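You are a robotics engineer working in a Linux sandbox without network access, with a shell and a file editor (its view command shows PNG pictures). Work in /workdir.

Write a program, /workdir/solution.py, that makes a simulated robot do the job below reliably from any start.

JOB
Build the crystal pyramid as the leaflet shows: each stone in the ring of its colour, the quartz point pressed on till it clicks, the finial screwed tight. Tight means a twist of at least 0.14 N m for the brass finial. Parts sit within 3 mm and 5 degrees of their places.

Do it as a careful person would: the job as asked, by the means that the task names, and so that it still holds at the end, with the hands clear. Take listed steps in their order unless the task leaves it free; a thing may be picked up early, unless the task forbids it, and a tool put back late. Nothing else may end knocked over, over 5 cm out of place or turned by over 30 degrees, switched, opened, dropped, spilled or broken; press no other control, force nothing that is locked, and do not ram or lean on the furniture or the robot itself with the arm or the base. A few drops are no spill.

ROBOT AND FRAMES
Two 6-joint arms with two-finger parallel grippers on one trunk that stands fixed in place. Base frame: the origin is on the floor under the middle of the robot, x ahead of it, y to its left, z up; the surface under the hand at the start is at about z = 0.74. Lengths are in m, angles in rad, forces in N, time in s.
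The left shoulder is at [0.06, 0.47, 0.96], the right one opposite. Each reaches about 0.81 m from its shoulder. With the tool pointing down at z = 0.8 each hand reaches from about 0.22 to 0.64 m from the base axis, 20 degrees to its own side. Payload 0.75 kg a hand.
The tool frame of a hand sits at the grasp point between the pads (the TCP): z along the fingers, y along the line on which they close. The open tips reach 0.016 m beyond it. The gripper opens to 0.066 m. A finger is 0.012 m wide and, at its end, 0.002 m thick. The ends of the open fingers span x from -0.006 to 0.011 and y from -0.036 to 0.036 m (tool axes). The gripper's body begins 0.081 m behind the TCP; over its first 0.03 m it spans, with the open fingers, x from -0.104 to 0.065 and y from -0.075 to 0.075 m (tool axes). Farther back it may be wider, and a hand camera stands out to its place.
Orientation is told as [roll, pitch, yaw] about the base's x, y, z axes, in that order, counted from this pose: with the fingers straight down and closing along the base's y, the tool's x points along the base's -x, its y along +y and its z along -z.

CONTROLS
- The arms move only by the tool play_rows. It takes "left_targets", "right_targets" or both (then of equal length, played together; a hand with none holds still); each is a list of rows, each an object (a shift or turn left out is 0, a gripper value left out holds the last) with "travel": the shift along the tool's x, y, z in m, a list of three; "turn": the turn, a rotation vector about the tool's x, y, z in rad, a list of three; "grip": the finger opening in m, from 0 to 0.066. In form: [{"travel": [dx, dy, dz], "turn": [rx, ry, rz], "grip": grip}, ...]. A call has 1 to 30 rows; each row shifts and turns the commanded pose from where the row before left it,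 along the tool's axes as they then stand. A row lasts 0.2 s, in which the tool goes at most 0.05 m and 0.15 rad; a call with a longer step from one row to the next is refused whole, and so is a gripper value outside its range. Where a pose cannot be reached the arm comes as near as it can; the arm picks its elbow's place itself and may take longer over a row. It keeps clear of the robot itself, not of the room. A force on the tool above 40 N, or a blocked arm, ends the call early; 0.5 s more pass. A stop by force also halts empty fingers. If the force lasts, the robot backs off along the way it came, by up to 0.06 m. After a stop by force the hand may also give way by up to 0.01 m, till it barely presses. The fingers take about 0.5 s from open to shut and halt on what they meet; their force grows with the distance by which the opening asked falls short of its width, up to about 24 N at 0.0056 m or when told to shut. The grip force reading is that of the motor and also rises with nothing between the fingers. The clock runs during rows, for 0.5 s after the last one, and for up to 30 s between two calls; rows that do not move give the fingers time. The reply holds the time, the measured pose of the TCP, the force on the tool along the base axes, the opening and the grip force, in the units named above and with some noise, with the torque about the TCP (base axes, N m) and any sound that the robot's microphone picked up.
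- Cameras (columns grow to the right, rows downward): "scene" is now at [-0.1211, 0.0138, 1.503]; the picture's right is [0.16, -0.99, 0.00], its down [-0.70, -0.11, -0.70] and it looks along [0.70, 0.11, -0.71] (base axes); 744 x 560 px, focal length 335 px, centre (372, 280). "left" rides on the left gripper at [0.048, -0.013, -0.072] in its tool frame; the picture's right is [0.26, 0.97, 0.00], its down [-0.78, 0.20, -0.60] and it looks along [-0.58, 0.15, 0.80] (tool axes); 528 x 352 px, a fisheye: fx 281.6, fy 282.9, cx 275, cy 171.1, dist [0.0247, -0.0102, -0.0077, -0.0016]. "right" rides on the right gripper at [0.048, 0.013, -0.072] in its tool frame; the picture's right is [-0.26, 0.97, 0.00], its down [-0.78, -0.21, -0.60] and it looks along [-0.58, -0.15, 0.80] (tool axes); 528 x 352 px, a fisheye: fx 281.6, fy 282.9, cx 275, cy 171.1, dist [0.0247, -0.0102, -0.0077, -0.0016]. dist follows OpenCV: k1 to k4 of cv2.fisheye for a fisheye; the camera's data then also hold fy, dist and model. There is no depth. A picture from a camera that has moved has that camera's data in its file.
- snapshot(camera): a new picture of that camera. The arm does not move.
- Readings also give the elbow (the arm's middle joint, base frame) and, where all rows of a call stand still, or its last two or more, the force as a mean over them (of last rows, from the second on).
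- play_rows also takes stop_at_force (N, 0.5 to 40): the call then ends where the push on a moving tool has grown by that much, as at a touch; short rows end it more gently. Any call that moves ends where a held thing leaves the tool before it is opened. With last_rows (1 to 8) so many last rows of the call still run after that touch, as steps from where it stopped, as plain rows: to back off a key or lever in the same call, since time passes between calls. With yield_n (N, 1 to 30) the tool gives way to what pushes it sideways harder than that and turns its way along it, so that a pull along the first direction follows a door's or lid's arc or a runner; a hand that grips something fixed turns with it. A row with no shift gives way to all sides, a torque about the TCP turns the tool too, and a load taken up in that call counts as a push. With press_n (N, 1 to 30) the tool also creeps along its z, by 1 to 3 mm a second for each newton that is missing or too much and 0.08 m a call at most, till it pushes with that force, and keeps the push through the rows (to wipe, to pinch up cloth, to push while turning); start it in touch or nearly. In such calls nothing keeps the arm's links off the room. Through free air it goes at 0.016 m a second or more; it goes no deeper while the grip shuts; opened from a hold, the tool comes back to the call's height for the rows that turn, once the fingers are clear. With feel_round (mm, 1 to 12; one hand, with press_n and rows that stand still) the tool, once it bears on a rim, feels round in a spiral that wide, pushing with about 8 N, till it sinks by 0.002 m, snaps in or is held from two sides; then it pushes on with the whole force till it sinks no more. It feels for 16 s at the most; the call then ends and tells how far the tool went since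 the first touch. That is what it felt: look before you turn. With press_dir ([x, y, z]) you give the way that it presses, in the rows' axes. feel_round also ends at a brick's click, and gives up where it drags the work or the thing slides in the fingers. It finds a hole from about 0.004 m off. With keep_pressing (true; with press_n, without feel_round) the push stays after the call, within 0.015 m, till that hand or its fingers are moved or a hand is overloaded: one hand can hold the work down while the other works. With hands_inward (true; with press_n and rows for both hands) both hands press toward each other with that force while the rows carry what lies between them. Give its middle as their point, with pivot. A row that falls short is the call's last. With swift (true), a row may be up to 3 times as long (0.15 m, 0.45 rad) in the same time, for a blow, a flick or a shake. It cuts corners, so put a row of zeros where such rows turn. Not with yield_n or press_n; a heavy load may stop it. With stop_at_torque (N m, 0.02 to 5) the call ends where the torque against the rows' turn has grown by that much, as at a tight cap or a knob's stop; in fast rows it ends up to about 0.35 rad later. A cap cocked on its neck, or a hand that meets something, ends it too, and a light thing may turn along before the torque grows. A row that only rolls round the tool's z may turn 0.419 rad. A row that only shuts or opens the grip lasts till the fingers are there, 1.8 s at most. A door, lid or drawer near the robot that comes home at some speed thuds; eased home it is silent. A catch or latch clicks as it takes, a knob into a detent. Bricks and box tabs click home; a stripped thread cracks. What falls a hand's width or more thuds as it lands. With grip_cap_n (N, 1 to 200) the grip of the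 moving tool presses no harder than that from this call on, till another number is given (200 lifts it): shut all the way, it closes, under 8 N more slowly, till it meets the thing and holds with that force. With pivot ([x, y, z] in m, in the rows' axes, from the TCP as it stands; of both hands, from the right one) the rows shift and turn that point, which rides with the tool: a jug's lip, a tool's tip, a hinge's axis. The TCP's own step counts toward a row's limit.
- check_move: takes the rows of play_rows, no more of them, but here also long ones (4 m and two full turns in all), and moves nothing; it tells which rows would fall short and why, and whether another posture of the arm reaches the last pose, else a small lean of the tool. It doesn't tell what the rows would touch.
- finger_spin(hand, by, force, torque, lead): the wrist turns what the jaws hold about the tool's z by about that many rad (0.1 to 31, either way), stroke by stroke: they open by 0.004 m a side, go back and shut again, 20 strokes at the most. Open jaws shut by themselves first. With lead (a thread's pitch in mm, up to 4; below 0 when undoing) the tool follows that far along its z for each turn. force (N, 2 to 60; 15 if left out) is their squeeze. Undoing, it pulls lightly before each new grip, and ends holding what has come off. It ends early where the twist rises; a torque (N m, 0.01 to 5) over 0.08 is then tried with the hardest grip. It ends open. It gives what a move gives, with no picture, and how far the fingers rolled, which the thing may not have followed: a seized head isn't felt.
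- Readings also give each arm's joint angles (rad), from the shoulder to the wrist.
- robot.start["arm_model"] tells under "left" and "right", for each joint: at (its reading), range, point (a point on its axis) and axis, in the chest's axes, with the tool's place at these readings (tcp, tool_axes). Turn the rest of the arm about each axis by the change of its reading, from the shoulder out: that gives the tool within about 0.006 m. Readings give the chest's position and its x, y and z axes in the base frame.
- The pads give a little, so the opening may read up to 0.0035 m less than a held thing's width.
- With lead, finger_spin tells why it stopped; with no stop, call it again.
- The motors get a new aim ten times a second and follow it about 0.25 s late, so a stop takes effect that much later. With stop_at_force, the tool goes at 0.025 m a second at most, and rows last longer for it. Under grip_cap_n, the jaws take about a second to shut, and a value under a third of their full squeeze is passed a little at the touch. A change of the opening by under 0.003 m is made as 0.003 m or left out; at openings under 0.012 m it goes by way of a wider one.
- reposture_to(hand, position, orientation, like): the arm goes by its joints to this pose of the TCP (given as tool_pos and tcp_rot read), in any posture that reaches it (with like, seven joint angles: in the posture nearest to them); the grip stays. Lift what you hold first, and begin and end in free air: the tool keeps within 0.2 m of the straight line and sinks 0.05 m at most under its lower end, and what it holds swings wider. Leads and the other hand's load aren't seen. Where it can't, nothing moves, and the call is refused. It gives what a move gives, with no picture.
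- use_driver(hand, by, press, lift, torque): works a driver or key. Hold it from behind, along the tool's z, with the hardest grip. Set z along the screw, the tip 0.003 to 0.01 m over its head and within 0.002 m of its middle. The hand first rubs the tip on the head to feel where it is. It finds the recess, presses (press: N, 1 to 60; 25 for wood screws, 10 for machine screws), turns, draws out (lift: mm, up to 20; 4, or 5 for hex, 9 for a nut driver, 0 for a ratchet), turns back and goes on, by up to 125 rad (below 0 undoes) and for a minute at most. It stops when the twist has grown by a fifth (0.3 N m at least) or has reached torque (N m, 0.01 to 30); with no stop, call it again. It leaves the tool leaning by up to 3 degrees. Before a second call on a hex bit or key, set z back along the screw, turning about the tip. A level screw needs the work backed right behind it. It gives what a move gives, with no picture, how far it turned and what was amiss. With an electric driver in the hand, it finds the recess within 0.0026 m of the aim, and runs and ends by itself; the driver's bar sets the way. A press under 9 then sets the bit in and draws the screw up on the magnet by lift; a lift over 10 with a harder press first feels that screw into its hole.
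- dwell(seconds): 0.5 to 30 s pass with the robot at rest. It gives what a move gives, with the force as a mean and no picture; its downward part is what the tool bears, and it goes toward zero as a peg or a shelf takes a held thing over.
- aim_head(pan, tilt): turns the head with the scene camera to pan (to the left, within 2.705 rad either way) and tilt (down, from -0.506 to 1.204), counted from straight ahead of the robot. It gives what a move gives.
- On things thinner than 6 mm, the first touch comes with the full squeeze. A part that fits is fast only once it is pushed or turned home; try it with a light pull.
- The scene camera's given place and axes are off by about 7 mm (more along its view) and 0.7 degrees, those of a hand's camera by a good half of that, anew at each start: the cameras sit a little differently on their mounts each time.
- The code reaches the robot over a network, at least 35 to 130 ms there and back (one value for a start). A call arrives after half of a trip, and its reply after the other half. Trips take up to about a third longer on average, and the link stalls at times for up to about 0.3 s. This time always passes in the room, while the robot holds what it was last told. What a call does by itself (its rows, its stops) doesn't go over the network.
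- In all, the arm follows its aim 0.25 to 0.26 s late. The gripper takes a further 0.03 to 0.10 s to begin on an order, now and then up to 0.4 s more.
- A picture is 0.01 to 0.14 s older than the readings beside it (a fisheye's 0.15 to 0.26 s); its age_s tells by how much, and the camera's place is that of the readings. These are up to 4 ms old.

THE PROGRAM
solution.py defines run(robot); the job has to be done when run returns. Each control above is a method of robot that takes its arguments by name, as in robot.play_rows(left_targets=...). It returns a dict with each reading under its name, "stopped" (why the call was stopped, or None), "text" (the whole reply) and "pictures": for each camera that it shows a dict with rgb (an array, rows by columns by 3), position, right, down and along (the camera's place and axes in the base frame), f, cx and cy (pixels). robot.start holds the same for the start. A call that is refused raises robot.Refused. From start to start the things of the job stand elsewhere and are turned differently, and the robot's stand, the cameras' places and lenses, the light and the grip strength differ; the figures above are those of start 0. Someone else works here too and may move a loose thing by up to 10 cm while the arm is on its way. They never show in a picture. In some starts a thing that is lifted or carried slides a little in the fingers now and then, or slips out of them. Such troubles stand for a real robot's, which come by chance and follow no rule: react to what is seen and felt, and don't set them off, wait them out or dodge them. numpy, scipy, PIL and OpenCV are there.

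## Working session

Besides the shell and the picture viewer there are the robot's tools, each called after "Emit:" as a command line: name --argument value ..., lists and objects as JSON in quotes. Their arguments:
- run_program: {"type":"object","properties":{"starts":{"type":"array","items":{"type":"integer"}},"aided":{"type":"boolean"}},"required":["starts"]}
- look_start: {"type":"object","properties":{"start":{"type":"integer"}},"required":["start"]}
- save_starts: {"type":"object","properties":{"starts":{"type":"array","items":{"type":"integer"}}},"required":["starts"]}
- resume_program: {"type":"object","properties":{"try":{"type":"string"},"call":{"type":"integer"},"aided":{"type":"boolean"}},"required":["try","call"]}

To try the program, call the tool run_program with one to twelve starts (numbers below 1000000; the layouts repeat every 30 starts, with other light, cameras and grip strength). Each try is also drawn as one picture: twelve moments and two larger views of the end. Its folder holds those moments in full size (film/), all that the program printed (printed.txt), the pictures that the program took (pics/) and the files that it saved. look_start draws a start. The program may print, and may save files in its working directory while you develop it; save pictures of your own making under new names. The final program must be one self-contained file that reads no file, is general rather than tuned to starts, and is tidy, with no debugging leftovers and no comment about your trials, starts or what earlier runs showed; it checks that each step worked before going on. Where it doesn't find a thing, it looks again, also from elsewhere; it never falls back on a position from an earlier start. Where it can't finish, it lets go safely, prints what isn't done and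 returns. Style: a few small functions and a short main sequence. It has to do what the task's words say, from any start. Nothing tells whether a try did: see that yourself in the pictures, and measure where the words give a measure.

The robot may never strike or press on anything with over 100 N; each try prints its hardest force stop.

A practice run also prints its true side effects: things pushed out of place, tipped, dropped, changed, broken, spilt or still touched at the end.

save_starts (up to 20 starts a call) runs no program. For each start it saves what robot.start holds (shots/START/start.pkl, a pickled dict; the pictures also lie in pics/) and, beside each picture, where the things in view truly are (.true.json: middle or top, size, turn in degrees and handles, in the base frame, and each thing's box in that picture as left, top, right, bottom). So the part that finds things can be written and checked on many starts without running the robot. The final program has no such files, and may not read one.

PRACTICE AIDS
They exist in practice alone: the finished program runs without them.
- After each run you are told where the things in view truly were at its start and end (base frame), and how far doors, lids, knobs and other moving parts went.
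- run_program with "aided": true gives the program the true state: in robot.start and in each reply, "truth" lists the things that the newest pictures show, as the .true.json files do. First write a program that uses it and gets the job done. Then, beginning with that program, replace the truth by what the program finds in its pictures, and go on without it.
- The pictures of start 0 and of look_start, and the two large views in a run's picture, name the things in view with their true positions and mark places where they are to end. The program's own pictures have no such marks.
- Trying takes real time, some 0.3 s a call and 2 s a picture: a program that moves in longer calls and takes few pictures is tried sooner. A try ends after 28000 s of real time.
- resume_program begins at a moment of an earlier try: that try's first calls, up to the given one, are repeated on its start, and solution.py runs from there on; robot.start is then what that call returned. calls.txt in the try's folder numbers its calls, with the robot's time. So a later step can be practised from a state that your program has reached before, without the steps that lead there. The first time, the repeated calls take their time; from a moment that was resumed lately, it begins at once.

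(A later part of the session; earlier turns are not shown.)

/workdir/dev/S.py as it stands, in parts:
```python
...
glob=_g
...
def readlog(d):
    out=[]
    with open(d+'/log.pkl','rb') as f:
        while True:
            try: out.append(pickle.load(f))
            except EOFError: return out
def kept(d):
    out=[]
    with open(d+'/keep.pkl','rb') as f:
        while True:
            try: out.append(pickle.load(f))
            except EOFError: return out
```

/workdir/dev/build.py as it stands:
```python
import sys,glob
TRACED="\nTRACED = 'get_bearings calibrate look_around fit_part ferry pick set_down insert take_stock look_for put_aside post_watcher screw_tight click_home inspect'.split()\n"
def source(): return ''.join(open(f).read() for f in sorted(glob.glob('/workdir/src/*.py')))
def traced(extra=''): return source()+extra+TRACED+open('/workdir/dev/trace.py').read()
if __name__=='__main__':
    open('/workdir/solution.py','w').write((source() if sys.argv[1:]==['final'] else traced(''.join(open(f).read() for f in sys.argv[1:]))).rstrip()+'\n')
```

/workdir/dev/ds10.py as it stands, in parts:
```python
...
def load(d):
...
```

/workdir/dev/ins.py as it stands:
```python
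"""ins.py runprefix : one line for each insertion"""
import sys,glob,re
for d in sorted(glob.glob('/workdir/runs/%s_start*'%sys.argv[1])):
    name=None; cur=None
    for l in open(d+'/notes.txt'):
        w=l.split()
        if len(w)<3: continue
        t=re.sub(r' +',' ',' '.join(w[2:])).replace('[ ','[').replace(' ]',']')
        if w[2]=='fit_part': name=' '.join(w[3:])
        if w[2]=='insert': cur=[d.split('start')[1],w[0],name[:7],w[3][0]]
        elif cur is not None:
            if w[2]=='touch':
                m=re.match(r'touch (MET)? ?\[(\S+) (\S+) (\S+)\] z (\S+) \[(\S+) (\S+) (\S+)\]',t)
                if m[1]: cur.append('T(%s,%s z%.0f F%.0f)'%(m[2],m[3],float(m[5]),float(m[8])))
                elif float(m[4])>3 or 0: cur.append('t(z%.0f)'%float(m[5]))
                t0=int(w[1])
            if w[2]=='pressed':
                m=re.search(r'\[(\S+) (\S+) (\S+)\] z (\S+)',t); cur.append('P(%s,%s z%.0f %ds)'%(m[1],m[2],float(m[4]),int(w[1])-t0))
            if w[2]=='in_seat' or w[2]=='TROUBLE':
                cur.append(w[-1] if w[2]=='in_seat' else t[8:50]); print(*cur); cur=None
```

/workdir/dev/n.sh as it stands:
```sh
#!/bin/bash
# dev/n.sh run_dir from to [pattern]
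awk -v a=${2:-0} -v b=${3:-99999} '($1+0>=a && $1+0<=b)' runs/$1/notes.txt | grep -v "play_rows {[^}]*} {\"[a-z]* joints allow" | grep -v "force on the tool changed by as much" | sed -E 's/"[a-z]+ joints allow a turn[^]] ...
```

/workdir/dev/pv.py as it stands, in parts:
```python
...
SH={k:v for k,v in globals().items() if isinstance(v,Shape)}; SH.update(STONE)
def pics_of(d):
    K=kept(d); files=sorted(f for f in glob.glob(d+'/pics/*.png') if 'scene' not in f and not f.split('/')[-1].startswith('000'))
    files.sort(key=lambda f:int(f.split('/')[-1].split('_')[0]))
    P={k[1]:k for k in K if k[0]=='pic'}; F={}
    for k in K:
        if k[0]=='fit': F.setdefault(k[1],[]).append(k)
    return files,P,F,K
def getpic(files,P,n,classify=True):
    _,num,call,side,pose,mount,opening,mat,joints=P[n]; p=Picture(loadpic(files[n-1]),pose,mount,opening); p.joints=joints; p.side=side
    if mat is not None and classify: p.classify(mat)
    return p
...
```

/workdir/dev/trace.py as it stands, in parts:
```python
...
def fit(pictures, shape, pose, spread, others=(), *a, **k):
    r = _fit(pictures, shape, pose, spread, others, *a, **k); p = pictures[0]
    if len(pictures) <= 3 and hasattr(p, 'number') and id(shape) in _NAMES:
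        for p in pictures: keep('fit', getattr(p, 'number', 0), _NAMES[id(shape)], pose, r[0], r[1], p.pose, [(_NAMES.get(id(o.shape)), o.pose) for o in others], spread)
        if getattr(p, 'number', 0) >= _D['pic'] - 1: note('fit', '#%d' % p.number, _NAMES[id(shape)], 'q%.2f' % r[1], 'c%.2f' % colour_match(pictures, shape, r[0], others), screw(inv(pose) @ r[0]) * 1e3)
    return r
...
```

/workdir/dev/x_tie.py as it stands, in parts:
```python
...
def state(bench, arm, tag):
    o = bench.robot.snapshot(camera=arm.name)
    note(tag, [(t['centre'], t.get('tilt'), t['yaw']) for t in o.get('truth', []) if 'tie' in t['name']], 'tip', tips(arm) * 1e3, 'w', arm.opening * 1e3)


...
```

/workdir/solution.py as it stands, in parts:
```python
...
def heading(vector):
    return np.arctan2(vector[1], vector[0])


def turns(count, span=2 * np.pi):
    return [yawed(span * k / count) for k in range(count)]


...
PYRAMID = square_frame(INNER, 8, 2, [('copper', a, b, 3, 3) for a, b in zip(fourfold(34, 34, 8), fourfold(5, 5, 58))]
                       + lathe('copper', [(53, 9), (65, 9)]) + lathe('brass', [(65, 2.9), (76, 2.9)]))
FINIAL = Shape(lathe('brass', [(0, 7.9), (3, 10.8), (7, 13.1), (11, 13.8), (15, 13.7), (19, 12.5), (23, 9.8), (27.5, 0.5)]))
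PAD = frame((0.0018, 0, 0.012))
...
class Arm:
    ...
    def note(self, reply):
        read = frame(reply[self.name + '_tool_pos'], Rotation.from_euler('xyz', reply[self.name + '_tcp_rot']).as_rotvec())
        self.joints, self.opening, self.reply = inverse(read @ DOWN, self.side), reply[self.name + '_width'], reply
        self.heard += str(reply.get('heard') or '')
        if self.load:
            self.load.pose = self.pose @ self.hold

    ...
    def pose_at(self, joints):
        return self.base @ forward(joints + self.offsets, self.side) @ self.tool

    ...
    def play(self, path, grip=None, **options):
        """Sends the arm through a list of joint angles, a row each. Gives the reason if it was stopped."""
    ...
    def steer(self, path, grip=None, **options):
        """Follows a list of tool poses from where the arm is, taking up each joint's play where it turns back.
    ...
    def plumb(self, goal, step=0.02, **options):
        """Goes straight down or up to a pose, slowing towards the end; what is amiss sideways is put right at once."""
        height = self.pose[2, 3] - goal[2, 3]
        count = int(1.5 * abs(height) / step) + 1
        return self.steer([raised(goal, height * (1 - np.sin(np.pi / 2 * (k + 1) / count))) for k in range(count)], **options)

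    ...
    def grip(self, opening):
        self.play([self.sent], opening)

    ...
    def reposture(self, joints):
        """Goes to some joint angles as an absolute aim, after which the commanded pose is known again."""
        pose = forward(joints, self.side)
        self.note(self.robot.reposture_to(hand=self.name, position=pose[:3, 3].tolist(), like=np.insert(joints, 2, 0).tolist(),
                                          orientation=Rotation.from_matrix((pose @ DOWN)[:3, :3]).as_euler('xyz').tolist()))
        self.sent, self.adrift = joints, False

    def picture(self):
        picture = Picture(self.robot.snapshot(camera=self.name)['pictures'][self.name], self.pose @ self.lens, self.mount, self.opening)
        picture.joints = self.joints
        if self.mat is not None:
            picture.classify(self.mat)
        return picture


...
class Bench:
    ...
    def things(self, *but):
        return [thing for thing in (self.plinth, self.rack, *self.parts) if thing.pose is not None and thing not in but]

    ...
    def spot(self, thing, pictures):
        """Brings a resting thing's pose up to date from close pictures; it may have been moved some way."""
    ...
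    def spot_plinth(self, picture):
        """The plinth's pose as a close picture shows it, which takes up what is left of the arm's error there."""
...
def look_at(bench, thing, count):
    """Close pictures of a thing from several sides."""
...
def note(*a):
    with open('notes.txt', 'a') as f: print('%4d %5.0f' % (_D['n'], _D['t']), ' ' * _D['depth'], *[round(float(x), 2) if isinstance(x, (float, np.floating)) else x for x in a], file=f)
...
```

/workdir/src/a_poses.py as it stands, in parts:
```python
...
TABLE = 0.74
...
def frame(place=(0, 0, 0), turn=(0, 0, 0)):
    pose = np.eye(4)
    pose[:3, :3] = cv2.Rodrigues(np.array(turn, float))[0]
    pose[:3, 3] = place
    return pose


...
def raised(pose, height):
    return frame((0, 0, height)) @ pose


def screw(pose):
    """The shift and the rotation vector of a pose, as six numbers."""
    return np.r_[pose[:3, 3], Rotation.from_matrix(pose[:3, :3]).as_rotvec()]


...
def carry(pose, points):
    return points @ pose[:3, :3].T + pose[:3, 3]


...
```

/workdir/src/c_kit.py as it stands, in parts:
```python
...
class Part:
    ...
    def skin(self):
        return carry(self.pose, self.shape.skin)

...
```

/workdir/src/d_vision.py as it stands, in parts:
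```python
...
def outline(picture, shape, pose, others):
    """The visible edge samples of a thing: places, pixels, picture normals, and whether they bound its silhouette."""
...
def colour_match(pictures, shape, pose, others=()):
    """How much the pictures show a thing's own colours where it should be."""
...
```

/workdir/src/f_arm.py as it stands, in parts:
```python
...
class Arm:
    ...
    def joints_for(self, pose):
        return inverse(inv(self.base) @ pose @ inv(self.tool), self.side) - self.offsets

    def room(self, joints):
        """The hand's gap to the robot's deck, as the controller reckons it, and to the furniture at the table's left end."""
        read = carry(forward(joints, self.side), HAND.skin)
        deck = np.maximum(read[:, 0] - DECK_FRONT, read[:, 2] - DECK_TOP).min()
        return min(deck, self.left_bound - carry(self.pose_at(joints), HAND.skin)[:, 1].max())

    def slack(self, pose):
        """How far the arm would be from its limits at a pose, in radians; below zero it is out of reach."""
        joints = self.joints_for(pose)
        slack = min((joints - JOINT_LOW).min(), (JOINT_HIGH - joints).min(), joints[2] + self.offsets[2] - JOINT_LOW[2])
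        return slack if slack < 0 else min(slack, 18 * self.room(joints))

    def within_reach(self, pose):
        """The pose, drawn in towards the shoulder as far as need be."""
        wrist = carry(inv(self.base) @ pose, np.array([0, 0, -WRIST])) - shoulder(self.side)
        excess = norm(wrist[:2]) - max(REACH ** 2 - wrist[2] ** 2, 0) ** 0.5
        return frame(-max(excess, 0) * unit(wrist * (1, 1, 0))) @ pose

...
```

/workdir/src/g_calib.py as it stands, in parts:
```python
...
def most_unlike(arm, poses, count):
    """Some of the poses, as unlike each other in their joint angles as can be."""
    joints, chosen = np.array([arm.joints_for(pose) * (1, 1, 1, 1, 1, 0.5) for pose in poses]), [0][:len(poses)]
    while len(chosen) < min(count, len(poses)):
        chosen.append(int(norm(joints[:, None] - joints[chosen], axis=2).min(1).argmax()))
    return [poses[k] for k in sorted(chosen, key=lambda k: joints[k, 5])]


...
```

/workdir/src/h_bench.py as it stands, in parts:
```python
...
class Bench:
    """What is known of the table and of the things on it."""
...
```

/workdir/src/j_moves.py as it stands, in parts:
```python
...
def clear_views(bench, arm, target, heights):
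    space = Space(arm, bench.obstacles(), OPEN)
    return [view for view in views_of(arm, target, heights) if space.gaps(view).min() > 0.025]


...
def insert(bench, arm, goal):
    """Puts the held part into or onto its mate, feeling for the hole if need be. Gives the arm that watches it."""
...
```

```bash
cd /workdir; cat > /tmp/a.py <<'E'
import sys; sys.path.insert(0,'dev')
from S import *
for s,n0 in ((90,220),(114,215),(91,301)):
    L={l[0]:l for l in readlog(f'runs/015_start{s}')}
    for n in range(n0,n0+4):
        d=L[n][3]; print(s,n,[k for k in L[n][2] if 'targets' not in k],d.get('t'),d.get('left_tool_pos'),d.get('left_tcp_rot'),d.get('left_ft_force'),d.get('left_width'),d.get('heard'))
st=pickle.load(open('/tmp/st.pkl','rb'))
def restore(st):
    class R: pass
    r=R(); r.start=readlog('/workdir/runs/010_start30')[0][3]; b=Bench(r); b.__dict__.update(st['bench'])
    for a,d in zip(b.arms,st['arms']): a.__dict__.update(d)
    for p,d in zip([b.plinth,b.rack]+b.parts,st['parts']): p.__dict__.update(d)
    return b
b=restore(st); arm=b.arms[0]; thing=b.plinth; target=thing.skin.mean(0); print(arm.left_bound)
views=clear_views(b,arm,target,(target[2]+0.16,)); print(len(views))
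if len(views)<9: views=clear_views(b,arm,target,(target[2]+0.2,)); print(len(views))
for v in most_unlike(arm,views[:24],3):
    print(v[:3,3],arm.joints_for(v),arm.slack(v),arm.room(arm.joints_for(v)))
    for level in (0.95,1.0,1.05,1.12):
        o=arm.within_reach(raised(v,level-v[2,3])); print('  ',level,arm.room(arm.joints_for(o)),arm.slack(o))
E
python3 /tmp/a.py; N=8 dev/n.sh 015_start99 685 712
```

```text
90 220 ['stop_at_force'] 442.6 [0.3533, 0.0646, 0.8275] [-0.033, 0.047, 3.117] [-0.3, 1.0, 3.3] 0.0178 None
90 221 ['press_n', 'press_dir'] 447.2 [0.3575, 0.0602, 0.8235] [-0.01, 0.061, 3.116] [-5.5, 7.3, 25.1] 0.0179 snap
90 222 [] 448.2 [0.3565, 0.0621, 0.8074] [-0.017, 0.056, 3.117] [1.5, -1.4, 1.4] 0.0279 None
90 223 [] 451.0 [0.3548, 0.0674, 0.8716] [-0.031, 0.052, 3.129] [0.3, 0.0, -2.5] 0.0279 None
114 215 ['press_n', 'press_dir', 'feel_round'] 434.1 [0.3519, 0.1242, 0.8349] [0.028, -0.039, -3.114] [-0.3, 1.4, 6.4] 0.0177 None
114 216 ['press_n', 'press_dir'] 438.7 [0.3561, 0.1231, 0.8326] [0.045, -0.017, -3.113] [-4.4, 7.2, 26.0] 0.0177 snap
114 217 [] 439.9 [0.3536, 0.1235, 0.82] [0.037, -0.031, -3.112] [-0.3, -0.6, 0.5] 0.0276 None
114 218 [] 442.5 [0.3499, 0.1267, 0.8816] [0.03, -0.031, -3.116] [1.3, 0.1, -2.2] 0.0276 None
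91 301 ['press_n', 'press_dir'] 643.7 [0.3836, 0.1303, 0.8302] [0.023, -0.014, -2.072] [-8.6, 8.8, 31.4] 0.0178 None
91 302 ['press_n', 'press_dir'] 648.3 [0.3836, 0.1302, 0.8301] [0.023, -0.014, -2.072] [-9.4, 8.5, 31.0] 0.0178 None
91 303 [] 650.0 [0.3797, 0.1327, 0.8476] [0.002, -0.009, -2.073] [0.2, -0.7, -3.8] 0.0176 snap
91 304 ['hand', 'position', 'like', 'orientation'] 650.8 [0.3792, 0.1333, 0.845] [-0.004, -0.007, -2.073] [1.1, -0.8, 1.9] 0.0176 None
0.6940000000000001
23
[0.27 0.48 0.92] [-0.71 -0.21  2.5   0.78  1.29 -2.3 ] 0.17826869711843818 0.009903816506579899
   0.95 0.009903816506579788 0.17826869711843618
   1.0 0.009903816506579899 0.17826869711843818
   1.05 0.009903816506579899 0.17826869711843818
   1.12 0.009903816506579788 0.17826869711843618
[0.49 0.48 0.92] [-0.29  0.68  1.21  0.58  1.87 -2.12] 0.26950068694485396 0.01497226038582522
   0.95 0.01497226038582522 0.21825613195196514
   1.0 0.01497226038582522 0.09638461803747367
   1.05 0.01497226038582522 -0.0403982170266306
   1.12 0.01497226038582522 -0.29926169416916837
[0.3  0.26 0.92] [ 0.68 -0.18  2.28  0.05  0.82  0.06] 0.6177095600730131 0.09264770024726532
   0.95 0.09563250878449059 0.7246929465795884
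   1.0 0.13224793163985415 0.9042672055129524
   1.05 0.18218080641126666 0.8744044901503683
   1.12 0.25222558862803623 0.6415063469725393
 685 1441 fit #118 PLINTH q0.85 c0.90 [-1.6 0.1 -0.3 0.2 -0.1 -0.3]
 685 1441 fit #118 FINIAL q0.81 c0.98 [-0.6 -0.8 0.8 1.9 -0.5 -0. ]
 685 1441 in_seat finial True
 685 1441 inspect 
 688 1447 TROUBLE there is no free way
 688 1447 put_aside left 
 688 1447 put_aside right 
 688 1447 take_stock 
```

```bash
cd /workdir; cat > dev/seat_eval.py <<'E'
import sys; sys.path.insert(0,'/workdir/dev')
from pv import *
import types
def cases(pattern):
    for d in sorted(glob.glob('/workdir/runs/'+pattern)):
        files,P,F,K=pics_of(d); groups=[]
        for k in K:
            if k[0]=='fit' and abs(k[8][0]-0.0012)<1e-9:
                if groups and groups[-1][0][4] is not None and np.array_equal(groups[-1][0][4],k[4]): groups[-1].append(k)
                else: groups.append([k])
        cache={}
        for g in groups:
            pics=[]
            for k in g:
                if k[1] not in cache: cache[k[1]]=getpic(files,P,k[1])
                p=cache[k[1]]; p.pose=k[6]; pics.append(p)
            k=g[0]; others=[types.SimpleNamespace(shape=SH[n],pose=T) for n,T in k[7] if n]
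            yield d.split('start')[1],k[1],k[2],k[3],pics,others,k[5]
if __name__=='__main__':
    for s,n,name,seat,pics,others,q0 in cases(sys.argv[1]):
        shape=SH[name]; about=frame((0,0,TABLE+0.018-seat[2,3])); out=[]
        for radii in ((8,6,4,3,2,2),(16,12,8,6,4,3,2,2)):
            pose,q,info=fit(pics,shape,seat,[0.0012,0.0012,0.001,0.025,0.025,0.03],others,radii,about)
            mid=shape.skin.mean(0); off=(carry(pose,mid)-carry(seat,mid))*1e3; rot=screw(inv(seat)@pose)[3:]
            out.append('q%.2f c%.2f d%.1f z%.1f t%.1f y%.1f'%(q,colour_match(pics,shape,pose,others),norm(off[:2]),off[2],np.degrees(norm(rot[:2])),np.degrees(rot[2])))
        cnt=sum(len(outline(p,shape,pose,others)[0]) for p in pics)
        print(s,n,name,len(pics),'n%d'%cnt,'q0 %.2f |'%q0,' | '.join(out),flush=True)
E
(python3 dev/seat_eval.py '015_start9*' > /tmp/s1.txt &  python3 dev/seat_eval.py '015_start1*' > /tmp/s2.txt; wait); cat /tmp/s1.txt /tmp/s2.txt > /tmp/s.txt; wc -l /tmp/s.txt; awk '{q=substr($9,2)+0; q2=substr($16,2)+0; d=substr($11,2)+0; z=substr($12,2)+0; t=substr($13,2)+0; if(q<0.62||q2<0.62||d>2||z>2||z<-2||t>2.5||substr($10,2)+0<0.5) print}' /tmp/s.txt | cut -c1-130
```

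```text
267 /tmp/s.txt
90 125 FINIAL 1 n124 q0 0.84 | q0.83 c0.95 d3.5 z0.9 t1.1 y0.0 | q0.82 c0.95 d3.5 z0.9 t1.1 y0.0
90 126 COIL 3 n48 q0 0.55 | q0.55 c0.93 d0.3 z-0.1 t0.1 y0.0 | q0.54 c0.93 d0.3 z-0.1 t0.1 y-0.0
90 126 FINIAL 3 n289 q0 0.40 | q0.38 c0.75 d1.2 z0.8 t0.4 y-0.0 | q0.40 c0.80 d0.5 z1.6 t0.2 y0.0
92 69 TALL_POST 1 n115 q0 0.30 | q0.34 c0.84 d0.3 z-0.0 t1.2 y0.0 | q0.84 c0.95 d3.0 z0.1 t3.0 y-0.0
92 78 TALL_POST 3 n330 q0 0.86 | q0.89 c0.98 d2.5 z0.1 t3.1 y0.0 | q0.89 c0.98 d2.5 z0.2 t3.1 y-0.0
92 88 TALL_POST 1 n102 q0 0.45 | q0.47 c0.58 d0.8 z-0.0 t0.8 y-0.0 | q0.46 c0.57 d0.9 z-0.0 t0.9 y-0.0
92 97 TALL_POST 3 n314 q0 0.24 | q0.28 c0.50 d2.2 z-0.0 t2.1 y0.0 | q0.27 c0.49 d2.2 z0.1 t2.1 y0.0
95 55 TALL_POST 1 n101 q0 0.26 | q0.25 c0.94 d0.2 z0.0 t0.4 y-0.0 | q0.72 c0.95 d4.0 z-0.1 t4.1 y0.0
95 64 TALL_POST 3 n312 q0 0.91 | q0.91 c0.97 d3.9 z0.5 t3.8 y0.0 | q0.91 c0.97 d3.9 z0.5 t3.8 y0.0
95 86 TALL_POST 1 n109 q0 0.55 | q0.58 c0.95 d1.2 z0.0 t0.9 y-0.0 | q0.61 c0.95 d1.4 z0.0 t1.0 y0.0
95 90 blue 1 n82 q0 0.60 | q0.60 c0.97 d1.4 z0.3 t0.7 y-0.0 | q0.60 c0.97 d1.3 z0.3 t0.6 y0.0
95 106 SHORT_POST 1 n63 q0 0.66 | q0.70 c0.87 d0.7 z-0.1 t0.7 y0.0 | q0.61 c0.87 d0.7 z-0.1 t0.6 y0.0
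95 133 FINIAL 1 n124 q0 0.73 | q0.70 c0.98 d3.1 z0.7 t1.0 y0.0 | q0.70 c0.98 d3.2 z0.7 t1.0 y-0.0
95 134 COIL 3 n54 q0 0.51 | q0.51 c0.93 d0.2 z0.0 t0.1 y0.0 | q0.55 c0.94 d0.1 z-0.1 t0.1 y0.0
95 134 SHORT_POST 3 n74 q0 0.65 | q0.61 c0.91 d0.2 z-0.2 t0.1 y-0.0 | q0.63 c0.91 d0.3 z-0.2 t0.0 y-0.0
95 134 SHORT_POST 3 n30 q0 0.42 | q0.54 c0.80 d1.3 z-0.2 t1.1 y-0.0 | q0.57 c0.80 d1.3 z-0.2 t1.1 y-0.0
95 134 FINIAL 3 n318 q0 0.81 | q0.37 c0.81 d0.4 z2.1 t0.2 y0.0 | q0.81 c0.94 d0.5 z6.5 t0.2 y0.0
99 37 COIL 1 n58 q0 0.62 | q0.65 c0.92 d0.5 z-0.1 t0.3 y-0.0 | q0.61 c0.92 d0.5 z-0.1 t0.3 y0.0
99 50 TALL_POST 1 n102 q0 0.64 | q0.63 c0.95 d0.4 z-0.1 t1.3 y-0.0 | q0.61 c0.95 d0.4 z-0.1 t1.3 y-0.0
103 36 SPINDLE 1 n61 q0 0.49 | q0.55 c0.91 d0.4 z-0.1 t1.3 y0.0 | q0.54 c0.91 d0.4 z-0.0 t1.3 y0.0
103 90 blue 3 n190 q0 0.27 | q0.29 c0.24 d1.3 z0.7 t0.6 y0.0 | q0.32 c0.27 d0.7 z0.1 t0.3 y-0.0
103 138 TIE 3 n1478 q0 0.20 | q0.20 c0.47 d3.0 z-2.6 t0.6 y-0.1 | q0.20 c0.46 d3.4 z-2.3 t1.3 y-0.4
103 152 TIE 3 n1467 q0 0.29 | q0.32 c0.59 d2.6 z-2.6 t1.4 y1.2 | q0.29 c0.57 d3.5 z-3.0 t0.4 y-0.1
103 174 FINIAL 1 n130 q0 0.71 | q0.59 c0.98 d2.7 z0.3 t0.9 y0.0 | q0.59 c0.98 d2.8 z0.3 t0.9 y0.0
103 175 COIL 3 n33 q0 0.51 | q0.51 c0.93 d0.5 z0.0 t0.3 y-0.0 | q0.51 c0.93 d0.5 z-0.0 t0.3 y-0.0
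103 175 QUARTZ 3 n149 q0 0.58 | q0.81 c0.55 d3.9 z0.3 t2.4 y0.0 | q0.82 c0.54 d3.9 z0.3 t2.4 y0.0
103 175 TALL_POST 3 n177 q0 0.79 | q0.79 c0.96 d2.3 z0.1 t1.0 y0.0 | q0.79 c0.96 d2.3 z0.1 t1.1 y0.0
103 175 FINIAL 3 n285 q0 0.64 | q0.62 c0.88 d3.1 z1.8 t1.0 y0.0 | q0.62 c0.89 d2.7 z1.9 t0.8 y0.0
106 42 SPINDLE 1 n61 q0 0.52 | q0.54 c0.91 d0.7 z-0.2 t0.5 y-0.0 | q0.57 c0.91 d0.7 z-0.2 t0.6 y0.0
110 81 pink 1 n76 q0 0.52 | q0.64 c0.97 d3.9 z-1.6 t1.7 y0.0 | q0.67 c0.97 d3.7 z-1.7 t1.6 y-0.0
110 85 purple 1 n78 q0 0.21 | q0.22 c0.53 d1.3 z0.9 t0.6 y0.0 | q0.22 c0.53 d1.4 z0.9 t0.6 y-0.0
110 94 purple 3 n203 q0 0.38 | q0.53 c0.97 d4.0 z1.6 t1.7 y0.0 | q0.53 c0.97 d3.8 z1.7 t1.6 y0.0
110 150 COIL 3 n79 q0 0.62 | q0.64 c0.95 d1.0 z-0.0 t0.4 y0.0 | q0.59 c0.95 d1.0 z-0.0 t0.4 y0.0
110 150 QUARTZ 3 n180 q0 0.59 | q0.58 c0.87 d0.7 z1.1 t0.7 y-0.0 | q0.62 c0.86 d1.1 z1.0 t0.8 y0.0
110 150 TALL_POST 3 n259 q0 0.56 | q0.57 c0.97 d1.6 z-0.4 t2.2 y-0.0 | q0.58 c0.97 d1.6 z-0.4 t2.2 y0.0
110 150 TALL_POST 3 n237 q0 0.54 | q0.54 c0.97 d3.1 z0.0 t3.0 y0.0 | q0.54 c0.97 d3.1 z0.0 t3.0 y-0.0
110 150 TALL_POST 3 n219 q0 0.69 | q0.68 c0.97 d4.4 z0.0 t2.4 y0.0 | q0.68 c0.97 d4.3 z0.1 t2.5 y0.0
110 150 TALL_POST 3 n237 q0 0.61 | q0.56 c0.97 d2.4 z-0.2 t2.6 y0.0 | q0.57 c0.97 d2.4 z-0.2 t2.6 y-0.0
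110 150 pink 3 n159 q0 0.31 | q0.30 c0.80 d0.5 z-0.1 t0.3 y0.0 | q0.33 c0.77 d0.5 z0.0 t0.3 y0.0
110 150 SHORT_POST 3 n57 q0 0.40 | q0.42 c0.90 d0.7 z0.1 t0.4 y-0.0 | q0.43 c0.90 d0.7 z0.1 t0.5 y0.0
110 150 SHORT_POST 3 n56 q0 0.49 | q0.64 c0.85 d2.6 z0.2 t1.2 y-0.0 | q0.61 c0.85 d2.6 z0.2 t1.2 y-0.0
110 150 SHORT_POST 3 n53 q0 0.63 | q0.66 c0.85 d2.2 z0.1 t1.1 y0.0 | q0.70 c0.88 d2.2 z0.1 t1.1 y0.0
110 150 SHORT_POST 3 n74 q0 0.61 | q0.59 c0.88 d0.8 z-0.0 t0.3 y0.0 | q0.58 c0.88 d0.8 z-0.0 t0.3 y0.0
110 150 TIE 3 n1502 q0 0.57 | q0.57 c0.96 d0.9 z0.1 t0.5 y0.1 | q0.56 c0.96 d0.8 z0.1 t0.5 y0.1
110 150 PYRAMID 3 n1579 q0 0.54 | q0.58 c0.96 d1.6 z0.5 t0.8 y-4.9 | q0.58 c0.96 d1.6 z0.6 t0.8 y-5.0
114 51 QUARTZ 1 n87 q0 0.77 | q0.76 c0.74 d2.3 z0.3 t1.1 y0.0 | q0.74 c0.74 d2.3 z0.3 t1.2 y0.0
114 87 SHORT_POST 1 n51 q0 0.63 | q0.61 c0.92 d0.5 z-0.1 t0.6 y0.0 | q0.64 c0.92 d0.5 z-0.1 t0.6 y0.0
114 118 COIL 3 n50 q0 0.46 | q0.49 c0.90 d1.5 z-0.2 t0.7 y-0.0 | q0.48 c0.91 d1.5 z-0.2 t0.6 y-0.0
114 118 SHORT_POST 3 n48 q0 0.63 | q0.61 c0.90 d0.5 z0.0 t0.3 y-0.0 | q0.62 c0.90 d0.5 z0.0 t0.3 y-0.0
114 118 SHORT_POST 3 n55 q0 0.57 | q0.56 c0.88 d0.4 z0.1 t0.2 y-0.0 | q0.54 c0.88 d0.3 z0.2 t0.2 y-0.0
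114 118 SHORT_POST 3 n56 q0 0.58 | q0.58 c0.92 d0.3 z-0.0 t0.3 y-0.0 | q0.60 c0.92 d0.3 z-0.0 t0.3 y-0.0
114 118 FINIAL 3 n308 q0 0.81 | q0.81 c0.92 d0.3 z2.6 t0.1 y-0.0 | q0.82 c0.92 d0.3 z2.6 t0.1 y0.0
118 96 pink 1 n78 q0 0.35 | q0.31 c0.65 d0.5 z0.5 t0.4 y-0.0 | q0.33 c0.65 d0.6 z0.5 t0.4 y-0.0
118 105 pink 3 n151 q0 0.39 | q0.43 c0.83 d1.6 z0.5 t0.5 y-0.0 | q0.38 c0.82 d2.2 z0.7 t0.9 y-0.0
118 158 PYRAMID 3 n1651 q0 0.21 | q0.24 c0.35 d2.9 z1.3 t1.0 y-2.0 | q0.24 c0.35 d3.3 z0.9 t1.7 y-1.7
118 176 COIL 3 n101 q0 0.45 | q0.47 c0.95 d0.2 z0.2 t0.1 y0.0 | q0.45 c0.94 d0.9 z-0.3 t0.4 y-0.0
118 176 QUARTZ 3 n209 q0 0.66 | q0.62 c0.74 d0.5 z1.1 t0.3 y0.0 | q0.60 c0.73 d0.5 z1.1 t0.3 y0.0
118 176 SHORT_POST 3 n55 q0 0.60 | q0.59 c0.84 d0.3 z0.0 t0.1 y-0.0 | q0.60 c0.84 d0.3 z0.0 t0.1 y0.0
118 176 FINIAL 3 n318 q0 0.84 | q0.84 c0.98 d0.4 z4.5 t0.1 y0.0 | q0.82 c0.98 d0.4 z4.5 t0.1 y0.0
```

```bash
cd /workdir
cat > dev/resume.py <<'E'
"""resume.py RUN CALL [script.py]: builds solution.py that restores the last state kept at or before CALL and goes on (script defines go(bench))."""
import sys,base64,zlib; sys.path.insert(0,'/workdir/dev')
from S import *
import build
K=[k for k in kept('/workdir/runs/'+sys.argv[1]) if k[0]=='state']
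if len(sys.argv)<3: print(*[(k[1],k[2],k[3]) for k in K],sep='\n'); sys.exit()
k=[k for k in K if k[1]<=int(sys.argv[2])][-1]; print(k[1:4])
blob=base64.b64encode(zlib.compress(pickle.dumps(k[4]))).decode()
extra='''
def run(robot):
    import base64, zlib, pickle
    st = pickle.loads(zlib.decompress(base64.b64decode(%r)))
    robot.start = robot.dwell(seconds=0.5); b = Bench(robot); b.__dict__.update(st['bench'])
    for a, d in zip(b.arms, st['arms']):
        a.__dict__.update(d); a.note(robot.start); a.adrift = True
    for p, d in zip([b.plinth, b.rack] + b.parts, st['parts']):
        p.__dict__.update(d)
        if 'seated' not in d: p.seated = p.fitted
    b.sightings = [(b.arms[s[0] < 0], *s[1:]) for s in st['sightings']]
    go(b)
''' % blob
extra+=open(sys.argv[3]).read() if len(sys.argv)>3 else 'def go(b): finish(b)\n'
open('/workdir/solution.py','w').write(build.traced(extra))
E
cat > dev/x_screw.py <<'E'
def go(b):
    arm, robot, roof, fin = b.arms[0], b.robot, b.parts[-2], b.parts[-1]
    def say(tag):
        r = arm.reply; note(tag, 'j6 %.3f z %.1f w %.1f gf %.1f' % (arm.joints[5], (arm.pose @ PAD)[2, 3] * 1e3 - 740, arm.opening * 1e3, r['left_gripper_force']), 'T %.2f' % r['left_torque'][2], np.array(r['left_ft_force']))
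    def look(tag):
        p = arm.picture(); pl = b.spot_plinth(p); fin.pose = None
        s, q, _ = fit([p], PYRAMID, pl @ roof.seat, [0.003, 0.003, 0.001, 0.01, 0.01, 0.06], b.things(roof), (16, 12, 8, 6, 4, 3, 2, 2))
        f, q2, _ = fit([p], FINIAL, s @ frame((0, 0, 0.069)), [0.0003, 0.0003, 0.005, 0.01, 0.01, 0.01], (), (20, 16, 12, 8, 6, 4, 3, 2, 2))
        note(tag, 'roof q%.2f' % q, screw(inv(pl @ roof.seat) @ s) * 1e3, 'finial q%.2f' % q2, screw(inv(s) @ f)[:3] * 1e3, 'plinth yaw %.1f' % (heading(pl[:, 0]) * 1e3))
    def roll(home, wrist, step=0.14, **options):
        joints = arm.joints_for(home)
        angles = np.linspace(arm.joints[5], wrist, int(abs(wrist - arm.joints[5]) / step) + 2)[1:]
        return arm.steer([arm.pose_at(np.r_[joints[:5], angle]) for angle in angles], **options)
    arm.reposture(arm.joints); home = arm.pose; say('start')
    for k in range(11):
        arm.play([arm.sent], 0, grip_cap_n=6); say('grip')
        home = raised(home, -0.0009 * (k < 8))
        stopped = roll(raised(home, -0.002), -2.8, stop_at_torque=0.08); say('stroke %d %s' % (k, stopped))
        arm.grip(0.038); look('after')
        if stopped and k > 4: break
        roll(home, 2.8); say('back')
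    roll(home, 2.0)
    for cap, steps in ((6, 8), (10, 8), (15, 8), (200, 12)):
        arm.play([arm.sent], 0, grip_cap_n=cap); say('cap %d' % cap)
        for k in range(steps):
            arm.play([arm.sent - (0, 0, 0, 0, 0, 0.04)]); say('  step')
        look('tight')
        arm.grip(0.038); look('open')
        arm.grip(0)
        for k in range(4):
            arm.play([arm.sent + (0, 0, 0, 0, 0, 0.025)]); say('  back')
        arm.grip(0.038); look('turned back')
        roll(home, 2.0)
    arm.plumb(raised(arm.pose, 0.05))
    pictures = look_at(b, b.plinth, 3); b.spot(b.plinth, pictures)
    s, q, _ = fit(pictures, PYRAMID, b.plinth.pose @ roof.seat, [0.003, 0.003, 0.001, 0.01, 0.01, 0.06], b.things(roof), (16, 12, 8, 6, 4, 3, 2, 2))
    f, q2, _ = fit(pictures, FINIAL, s @ frame((0, 0, 0.066)), [0.001, 0.001, 0.005, 0.01, 0.01, 0.01], (), (12, 8, 6, 4, 3, 2, 2))
    note('final', screw(inv(b.plinth.pose @ roof.seat) @ s) * 1e3, q2, screw(inv(s) @ f)[:3] * 1e3)
E
python3 dev/resume.py 015_start114 634 dev/x_screw.py; grep -n "^63[2-5]\|^ *63[2-5]" runs/015_start114/calls.txt | cut -c1-150
```

```text
(591, 'fit_part', 'finial')
632:632 1228.9 s play_rows
633:633 1229.9 s play_rows
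634:634 1231.3 s play_rows
635:635 1294.4 s finger_spin
```

Emit:
resume_program --try "015_start114" --call 634

```text
start 114: the program ran to its end; ended at 1501 s after 149 calls; force stops 0; side effects: none; picture: runs/016_start114/film.png
truly, at the start (base frame, m): walnut plinth middle [0.52, 0.101, 0.753], turned 100.0 degrees; tall copper post middle [0.532, 0.465, 0.803], turned -90.0 degrees; tall copper post middle [0.532, 0.425, 0.803], turned -90.0 degrees; tall copper post middle [0.532, 0.385, 0.803], turned -90.0 degrees; tall copper post middle [0.532, 0.345, 0.803], turned -90.0 degrees; short copper post middle [0.488, 0.445, 0.778], turned -90.0 degrees; short copper post middle [0.488, 0.405, 0.778], turned -90.0 degrees; short copper post middle [0.488, 0.365, 0.778], turned -90.0 degrees; short copper post middle [0.488, 0.325, 0.778], turned -90.0 degrees; brass spindle middle [0.532, 0.305, 0.776], turned -90.0 degrees; black spiral disc middle [0.367, -0.173, 0.745], turned 149.0 degrees; copper coil middle [0.346, 0.274, 0.752], turned 174.0 degrees; purple stone middle [0.325, 0.187, 0.755], turned -104.0 degrees; green stone middle [0.277, 0.254, 0.755], turned 17.0 degrees; blue stone middle [0.313, 0.432, 0.755], turned -150.0 degrees; pink stone middle [0.361, 0.532, 0.755], turned -8.0 degrees
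truly, at the end (base frame, m): walnut plinth middle [0.355, 0.133, 0.753], turned 86.0 degrees; tall copper post middle [0.319, 0.175, 0.807], turned -172.0 degrees; tall copper post middle [0.398, 0.169, 0.806], turned 30.0 degrees; tall copper post middle [0.392, 0.09, 0.806], turned -13.0 degrees; tall copper post middle [0.313, 0.096, 0.807], turned -128.0 degrees; short copper post middle [0.289, 0.21, 0.781], turned -108.0 degrees; short copper post middle [0.422, 0.056, 0.781], turned 101.0 degrees; short copper post middle [0.278, 0.066, 0.781], turned 38.0 degrees; black spiral disc middle [0.355, 0.132, 0.771], turned -124.0 degrees; copper coil middle [0.356, 0.132, 0.788], turned -70.0 degrees; purple stone middle [0.415, 0.129, 0.772], turned -139.0 degrees; green stone middle [0.36, 0.192, 0.772], turned 28.0 degrees; blue stone middle [0.296, 0.136, 0.772], turned -34.0 degrees; pink stone middle [0.352, 0.072, 0.772], turned 4.0 degrees; copper tie frame middle [0.356, 0.133, 0.806], turned -94.0 degrees; pointed copper roof middle [0.355, 0.133, 0.888], turned 86.0 degrees
```

```bash
cd /workdir; N=200 dev/n.sh 016_start114 0 2000 | grep -v "fit #" | grep -v "^ *[0-9]* [0-9]* grip [0-9.]*$" | cut -c1-150 | head -140
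```

```text
 2 1233 start j6 1.818 z 194.4 w 25.8 gf 33.2 T -0.02 [0.7 0.6 2.6]
 3 1234 grip j6 1.819 z 193.9 w 26.4 gf 8.5 T -0.05 [-0.3 0.2 5.1]
 5 1244 stroke 0 False j6 -2.794 z 184.8 w 25.8 gf 4.6 T 0.04 [1.5 -0.8 2.3]
 7 1244 after roof q0.58 [-1.1 -0.3 1.8 2.4 1.2 -3.4] finial q0.87 [0. -0.2 70.7] plinth yaw 3074.5
 9 1255 back j6 2.794 z 190.5 w 37.8 gf 0.1 T -0.01 [0.4 0. -0.7]
 10 1256 grip j6 2.797 z 190.7 w 26.7 gf 5.2 T 0.00 [0.5 -0.9 -0.8]
 12 1266 stroke 1 False j6 -2.790 z 189.8 w 26.7 gf 5.4 T 0.05 [1.1 -0.5 -0.8]
 14 1267 after roof q0.58 [-0.2 -1.3 -0.9 -11.7 2.7 -16.4] finial q0.80 [-0.2 -0.3 71.1] plinth yaw 3073.9
 16 1277 back j6 2.799 z 195.2 w 37.8 gf 0.1 T 0.00 [-1.9 1.6 -0.5]
 17 1279 grip j6 2.804 z 195.3 w 26.7 gf 6.6 T 0.00 [-2.3 2.5 0.1]
 19 1288 stroke 2 False j6 -2.796 z 184.6 w 25.5 gf 6.1 T 0.04 [0.7 -1.4 1.5]
 21 1289 after roof q0.57 [-0.7 -0.3 1. 1.1 0.4 -2.9] finial q0.87 [-0.1 -0.2 69.4] plinth yaw 3075.0
 23 1299 back j6 2.794 z 193.8 w 37.5 gf 0.2 T 0.01 [0. 0.2 -1.2]
 24 1301 grip j6 2.795 z 194.0 w 26.4 gf 6.9 T 0.00 [0.6 0.1 0. ]
 26 1314 stroke 3 False j6 -2.792 z 188.1 w 26.4 gf 7.0 T 0.01 [-1.2 2.1 3.2]
 28 1315 after roof q0.57 [0.1 -1.1 -0.8 -11.9 -1.7 -14.9] finial q0.82 [-0.2 -0.2 69.3] plinth yaw 3072.6
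 30 1325 back j6 2.794 z 193.5 w 38.4 gf 0.1 T 0.00 [-0.1 -0.1 -1.2]
 31 1327 grip j6 2.800 z 193.6 w 26.7 gf 7.0 T -0.02 [1.7 -2.2 -0.4]
 33 1336 stroke 4 False j6 -2.794 z 186.9 w 26.7 gf 6.9 T 0.01 [0.1 0.7 5.4]
 35 1337 after roof q0.58 [-0.2 -1.4 -0.6 -12.1 3.9 -20.4] finial q0.84 [-0.2 -0.2 68.5] plinth yaw 3075.0
 37 1347 back j6 2.795 z 192.8 w 37.8 gf 0.1 T 0.02 [1.5 -0.7 -0.7]
 38 1349 grip j6 2.794 z 192.7 w 26.7 gf 5.6 T 0.03 [2.4 -2. -0.5]
 40 1361 stroke 5 False j6 -2.787 z 184.9 w 26.4 gf 5.8 T 0.01 [0.2 1.3 4. ]
 42 1362 after roof q0.57 [-0.1 -1.2 -0.9 -13. 4.5 -21.1] finial q0.81 [-0.2 -0.3 67.8] plinth yaw 3073.0
 44 1372 back j6 2.793 z 191.7 w 38.4 gf 0.1 T 0.03 [2.6 -2.5 0.6]
 45 1374 grip j6 2.793 z 192.1 w 26.1 gf 6.6 T -0.01 [1.7 -1.7 -0.2]
 47 1384 stroke 6 False j6 -2.792 z 184.8 w 26.1 gf 7.0 T 0.09 [-0.8 1.3 5.9]
 49 1386 after roof q0.58 [-0.3 -1.3 -0.5 -12.8 5.1 -22.2] finial q0.79 [-0.1 -0.2 66.7] plinth yaw 3074.4
 51 1396 back j6 2.788 z 188.8 w 38.1 gf 0.2 T 0.01 [0.6 0.2 -0.7]
 52 1398 grip j6 2.796 z 189.0 w 26.4 gf 6.4 T -0.03 [0.5 -0.6 -0.2]
 53 1402 > play_rows {} {'stopped': 'stopped in row 12 (left hand): the torque grew by the amount asked; the commanded pose is now the measured one', 
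 53 1402 stroke 7 True j6 1.366 z 181.8 w 26.4 gf 5.3 T -0.02 [-0.8 1. -0.8]
 55 1403 after roof q0.62 [-0.2 -0.9 0.3 -6.3 -0. 13. ] finial q0.89 [0.1 0.1 66.1] plinth yaw 3071.8
 57 1407 cap 6 j6 2.005 z 192.1 w 26.4 gf 7.2 T -0.03 [1. -0.2 -0.6]
 58 1408 step j6 1.972 z 192.3 w 26.4 gf 6.8 T 0.02 [1.3 -1.3 0.8]
 59 1409 step j6 1.931 z 192.4 w 26.4 gf 6.7 T 0.03 [1.4 -2.3 -0.3]
 60 1409 step j6 1.898 z 192.7 w 26.4 gf 7.1 T 0.09 [-0.2 0.1 0.3]
 61 1410 step j6 1.856 z 193.1 w 26.7 gf 6.7 T 0.10 [0. 0.4 -0.5]
 62 1411 step j6 1.822 z 193.3 w 26.7 gf 6.6 T 0.08 [-1. 0.5 -0.5]
 63 1412 step j6 1.781 z 193.5 w 26.7 gf 7.0 T 0.08 [1.8 -2.2 0.1]
 64 1413 step j6 1.736 z 193.5 w 26.7 gf 6.7 T 0.04 [0. 0.7 -0.1]
 65 1413 step j6 1.703 z 193.7 w 26.4 gf 7.3 T 0.11 [-0.4 1.1 -5.2]
 66 1413 tight roof q0.65 [0.2 -0.7 1.2 0.2 18.7 -127.6] finial q0.85 [0.2 0.1 66.3] plinth yaw 3072.2
 68 1415 open roof q0.62 [-0.3 -0.6 0.3 -4.4 -4.3 -0.2] finial q0.76 [0.1 0.1 66.3] plinth yaw 3070.8
 70 1418 back j6 1.701 z 194.8 w 26.4 gf 6.7 T 0.00 [-2.1 1.4 0.1]
 71 1419 back j6 1.737 z 195.0 w 26.4 gf 7.1 T -0.01 [1.3 -0.2 0.5]
 72 1420 back j6 1.757 z 195.0 w 26.4 gf 6.8 T 0.03 [1.2 -1.3 -0.2]
 73 1421 back j6 1.779 z 195.4 w 26.4 gf 6.9 T 0.01 [1.3 -1.8 -0.1]
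 75 1422 turned back roof q0.58 [-0.6 -0.5 0.1 -0.8 -4.3 -1.3] finial q0.81 [0.1 0.1 66.2] plinth yaw 3069.5
 77 1425 cap 10 j6 2.000 z 183.2 w 26.4 gf 8.9 T -0.04 [1. -0.5 4.5]
 78 1426 step j6 1.973 z 183.2 w 26.4 gf 9.1 T 0.05 [0.2 1.2 2.3]
 79 1427 step j6 1.934 z 183.2 w 26.4 gf 9.1 T 0.07 [-0.3 1.5 1.8]
 80 1427 step j6 1.898 z 183.2 w 26.4 gf 9.1 T 0.11 [-1. 1.7 1.6]
 81 1428 step j6 1.858 z 183.4 w 26.7 gf 10.0 T 0.07 [-0.3 0.5 1.7]
 82 1429 step j6 1.817 z 183.3 w 26.7 gf 9.9 T 0.11 [-1. 2.1 0.8]
 83 1430 step j6 1.784 z 183.3 w 26.7 gf 10.2 T 0.14 [0.3 0. 1.9]
 84 1431 step j6 1.740 z 183.3 w 26.7 gf 9.7 T 0.10 [-0.1 -0.6 1.9]
 85 1432 step j6 1.698 z 182.8 w 26.7 gf 10.0 T 0.10 [0.2 -1.3 1.3]
 86 1432 tight roof q0.64 [1.7 -2.2 0.6 -1.8 -3.9 -83.5] finial q0.78 [0. 0.1 66.1] plinth yaw 3070.0
 88 1433 open roof q0.61 [-0.2 -0.3 0.8 -3.9 -2.1 -5.9] finial q0.83 [0.2 0. 66.3] plinth yaw 3072.9
 90 1436 back j6 1.699 z 182.5 w 26.4 gf 9.4 T -0.03 [0.2 -0.7 3.5]
 91 1437 back j6 1.721 z 182.6 w 26.4 gf 9.7 T -0.07 [-0.6 0.8 2.6]
 92 1438 back j6 1.741 z 182.6 w 26.4 gf 9.6 T -0.10 [-0.4 1. 2.1]
 93 1438 back j6 1.768 z 182.6 w 26.4 gf 9.7 T -0.13 [-0.5 -0.3 1.1]
 95 1439 turned back roof q0.57 [-0.4 -0.8 0. -5.5 -4.9 -2. ] finial q0.71 [0.1 -0. 66.4] plinth yaw 3072.3
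 97 1442 cap 15 j6 2.005 z 189.0 w 26.4 gf 12.8 T -0.02 [2.1 -2.7 -0.2]
 98 1443 step j6 1.972 z 189.1 w 26.4 gf 13.0 T 0.00 [1.9 -1.9 0.1]
 99 1444 step j6 1.931 z 189.2 w 26.4 gf 12.9 T 0.01 [2.7 -3.3 0.7]
 100 1444 step j6 1.901 z 189.3 w 26.4 gf 13.0 T 0.09 [1.1 -0.7 -0.6]
 101 1445 step j6 1.858 z 189.5 w 26.4 gf 12.7 T 0.12 [1.5 -2.9 0.2]
 102 1446 step j6 1.827 z 189.7 w 26.4 gf 13.2 T 0.18 [2.1 -0.6 -0.4]
 103 1447 step j6 1.785 z 189.7 w 26.4 gf 12.9 T 0.11 [2. -0.7 -0.1]
 104 1448 step j6 1.747 z 189.8 w 26.4 gf 13.3 T 0.16 [1.5 -1.3 0.1]
 105 1448 step j6 1.703 z 190.0 w 26.4 gf 13.4 T 0.12 [1.6 -2.4 -0.6]
 106 1448 tight roof q0.64 [-0.7 -1.4 0.8 0.3 8.6 -155. ] finial q0.80 [0.1 0. 66.8] plinth yaw 3069.5
 108 1450 open roof q0.62 [-0.9 -0.8 0.3 -8.6 -2.1 -1.9] finial q0.80 [0.2 -0.1 66.6] plinth yaw 3070.5
 110 1453 back j6 1.708 z 190.8 w 26.4 gf 13.0 T 0.01 [0.2 -0.5 0.4]
 111 1453 back j6 1.735 z 190.9 w 26.4 gf 12.6 T -0.04 [1.4 -2.2 -0.6]
 112 1454 back j6 1.755 z 190.9 w 26.4 gf 12.3 T -0.04 [0. -1.6 0.6]
 113 1455 back j6 1.778 z 191.1 w 26.4 gf 12.6 T -0.03 [-0.7 -0.2 0. ]
 115 1456 turned back roof q0.62 [-0.4 -1.1 0. -3. -2.6 -2.2] finial q0.75 [0.2 0.1 66.2] plinth yaw 3074.0
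 117 1458 cap 200 j6 2.002 z 185.1 w 25.8 gf 32.8 T 0.03 [0.5 -1.2 5.7]
 118 1459 step j6 1.969 z 185.1 w 25.8 gf 33.3 T 0.05 [-1.3 0.5 4.5]
 119 1460 step j6 1.940 z 185.1 w 25.8 gf 33.3 T 0.14 [1. -0.9 8.5]
 120 1461 step j6 1.906 z 184.8 w 25.8 gf 33.3 T 0.12 [2.7 -2.7 8.4]
 121 1462 step j6 1.859 z 185.0 w 25.8 gf 33.0 T 0.16 [1.7 -1.1 3.8]
 122 1463 step j6 1.826 z 185.0 w 25.8 gf 33.3 T 0.18 [4. -2.5 7.8]
 123 1463 step j6 1.787 z 185.0 w 25.8 gf 33.1 T 0.20 [2.6 -1.9 4.5]
 124 1464 step j6 1.745 z 185.0 w 25.8 gf 32.7 T 0.22 [0.2 -1.4 4.1]
 125 1465 step j6 1.717 z 185.0 w 25.8 gf 33.1 T 0.27 [-0.1 -1.5 3.4]
 126 1466 step j6 1.672 z 185.0 w 25.8 gf 32.4 T 0.26 [1.7 -2.1 5.3]
 127 1466 step j6 1.626 z 185.1 w 25.8 gf 32.7 T 0.26 [1.8 -1.3 3.5]
 128 1467 step j6 1.595 z 185.0 w 25.8 gf 33.4 T 0.30 [0.4 -1.7 3.3]
 129 1468 step j6 1.559 z 185.1 w 25.8 gf 32.8 T 0.31 [1.3 -2.2 2.2]
 130 1468 tight roof q0.63 [-0. -1.9 0.1 -1. -1.6 -142.8] finial q0.67 [-0. 0.1 66.6] plinth yaw 3069.4
 132 1469 open roof q0.61 [0.2 -1.4 0.1 -5.4 -2.9 1.4] finial q0.83 [0.2 0. 66.3] plinth yaw 3071.8
 134 1472 back j6 1.535 z 184.8 w 26.1 gf 33.0 T -0.06 [-1.6 1.7 1.4]
 135 1472 back j6 1.560 z 184.6 w 26.1 gf 33.3 T -0.07 [1.6 0. 5.5]
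 136 1473 back j6 1.579 z 184.7 w 26.1 gf 33.1 T -0.14 [0. 0.6 3.3]
 137 1474 back j6 1.606 z 184.8 w 26.1 gf 33.0 T -0.11 [0.6 -0.1 6.2]
 139 1475 turned back roof q0.63 [-0.5 -0.8 0.4 -9.5 -3.7 9.5] finial q0.79 [0.1 -0. 66.4] plinth yaw 3072.1
 149 1501 final [0.1 0.1 1.3 1.3 -2. 1.8] 0.7 [0.1 -0.1 66.2]
 149 1501 END cpu 15.13
```

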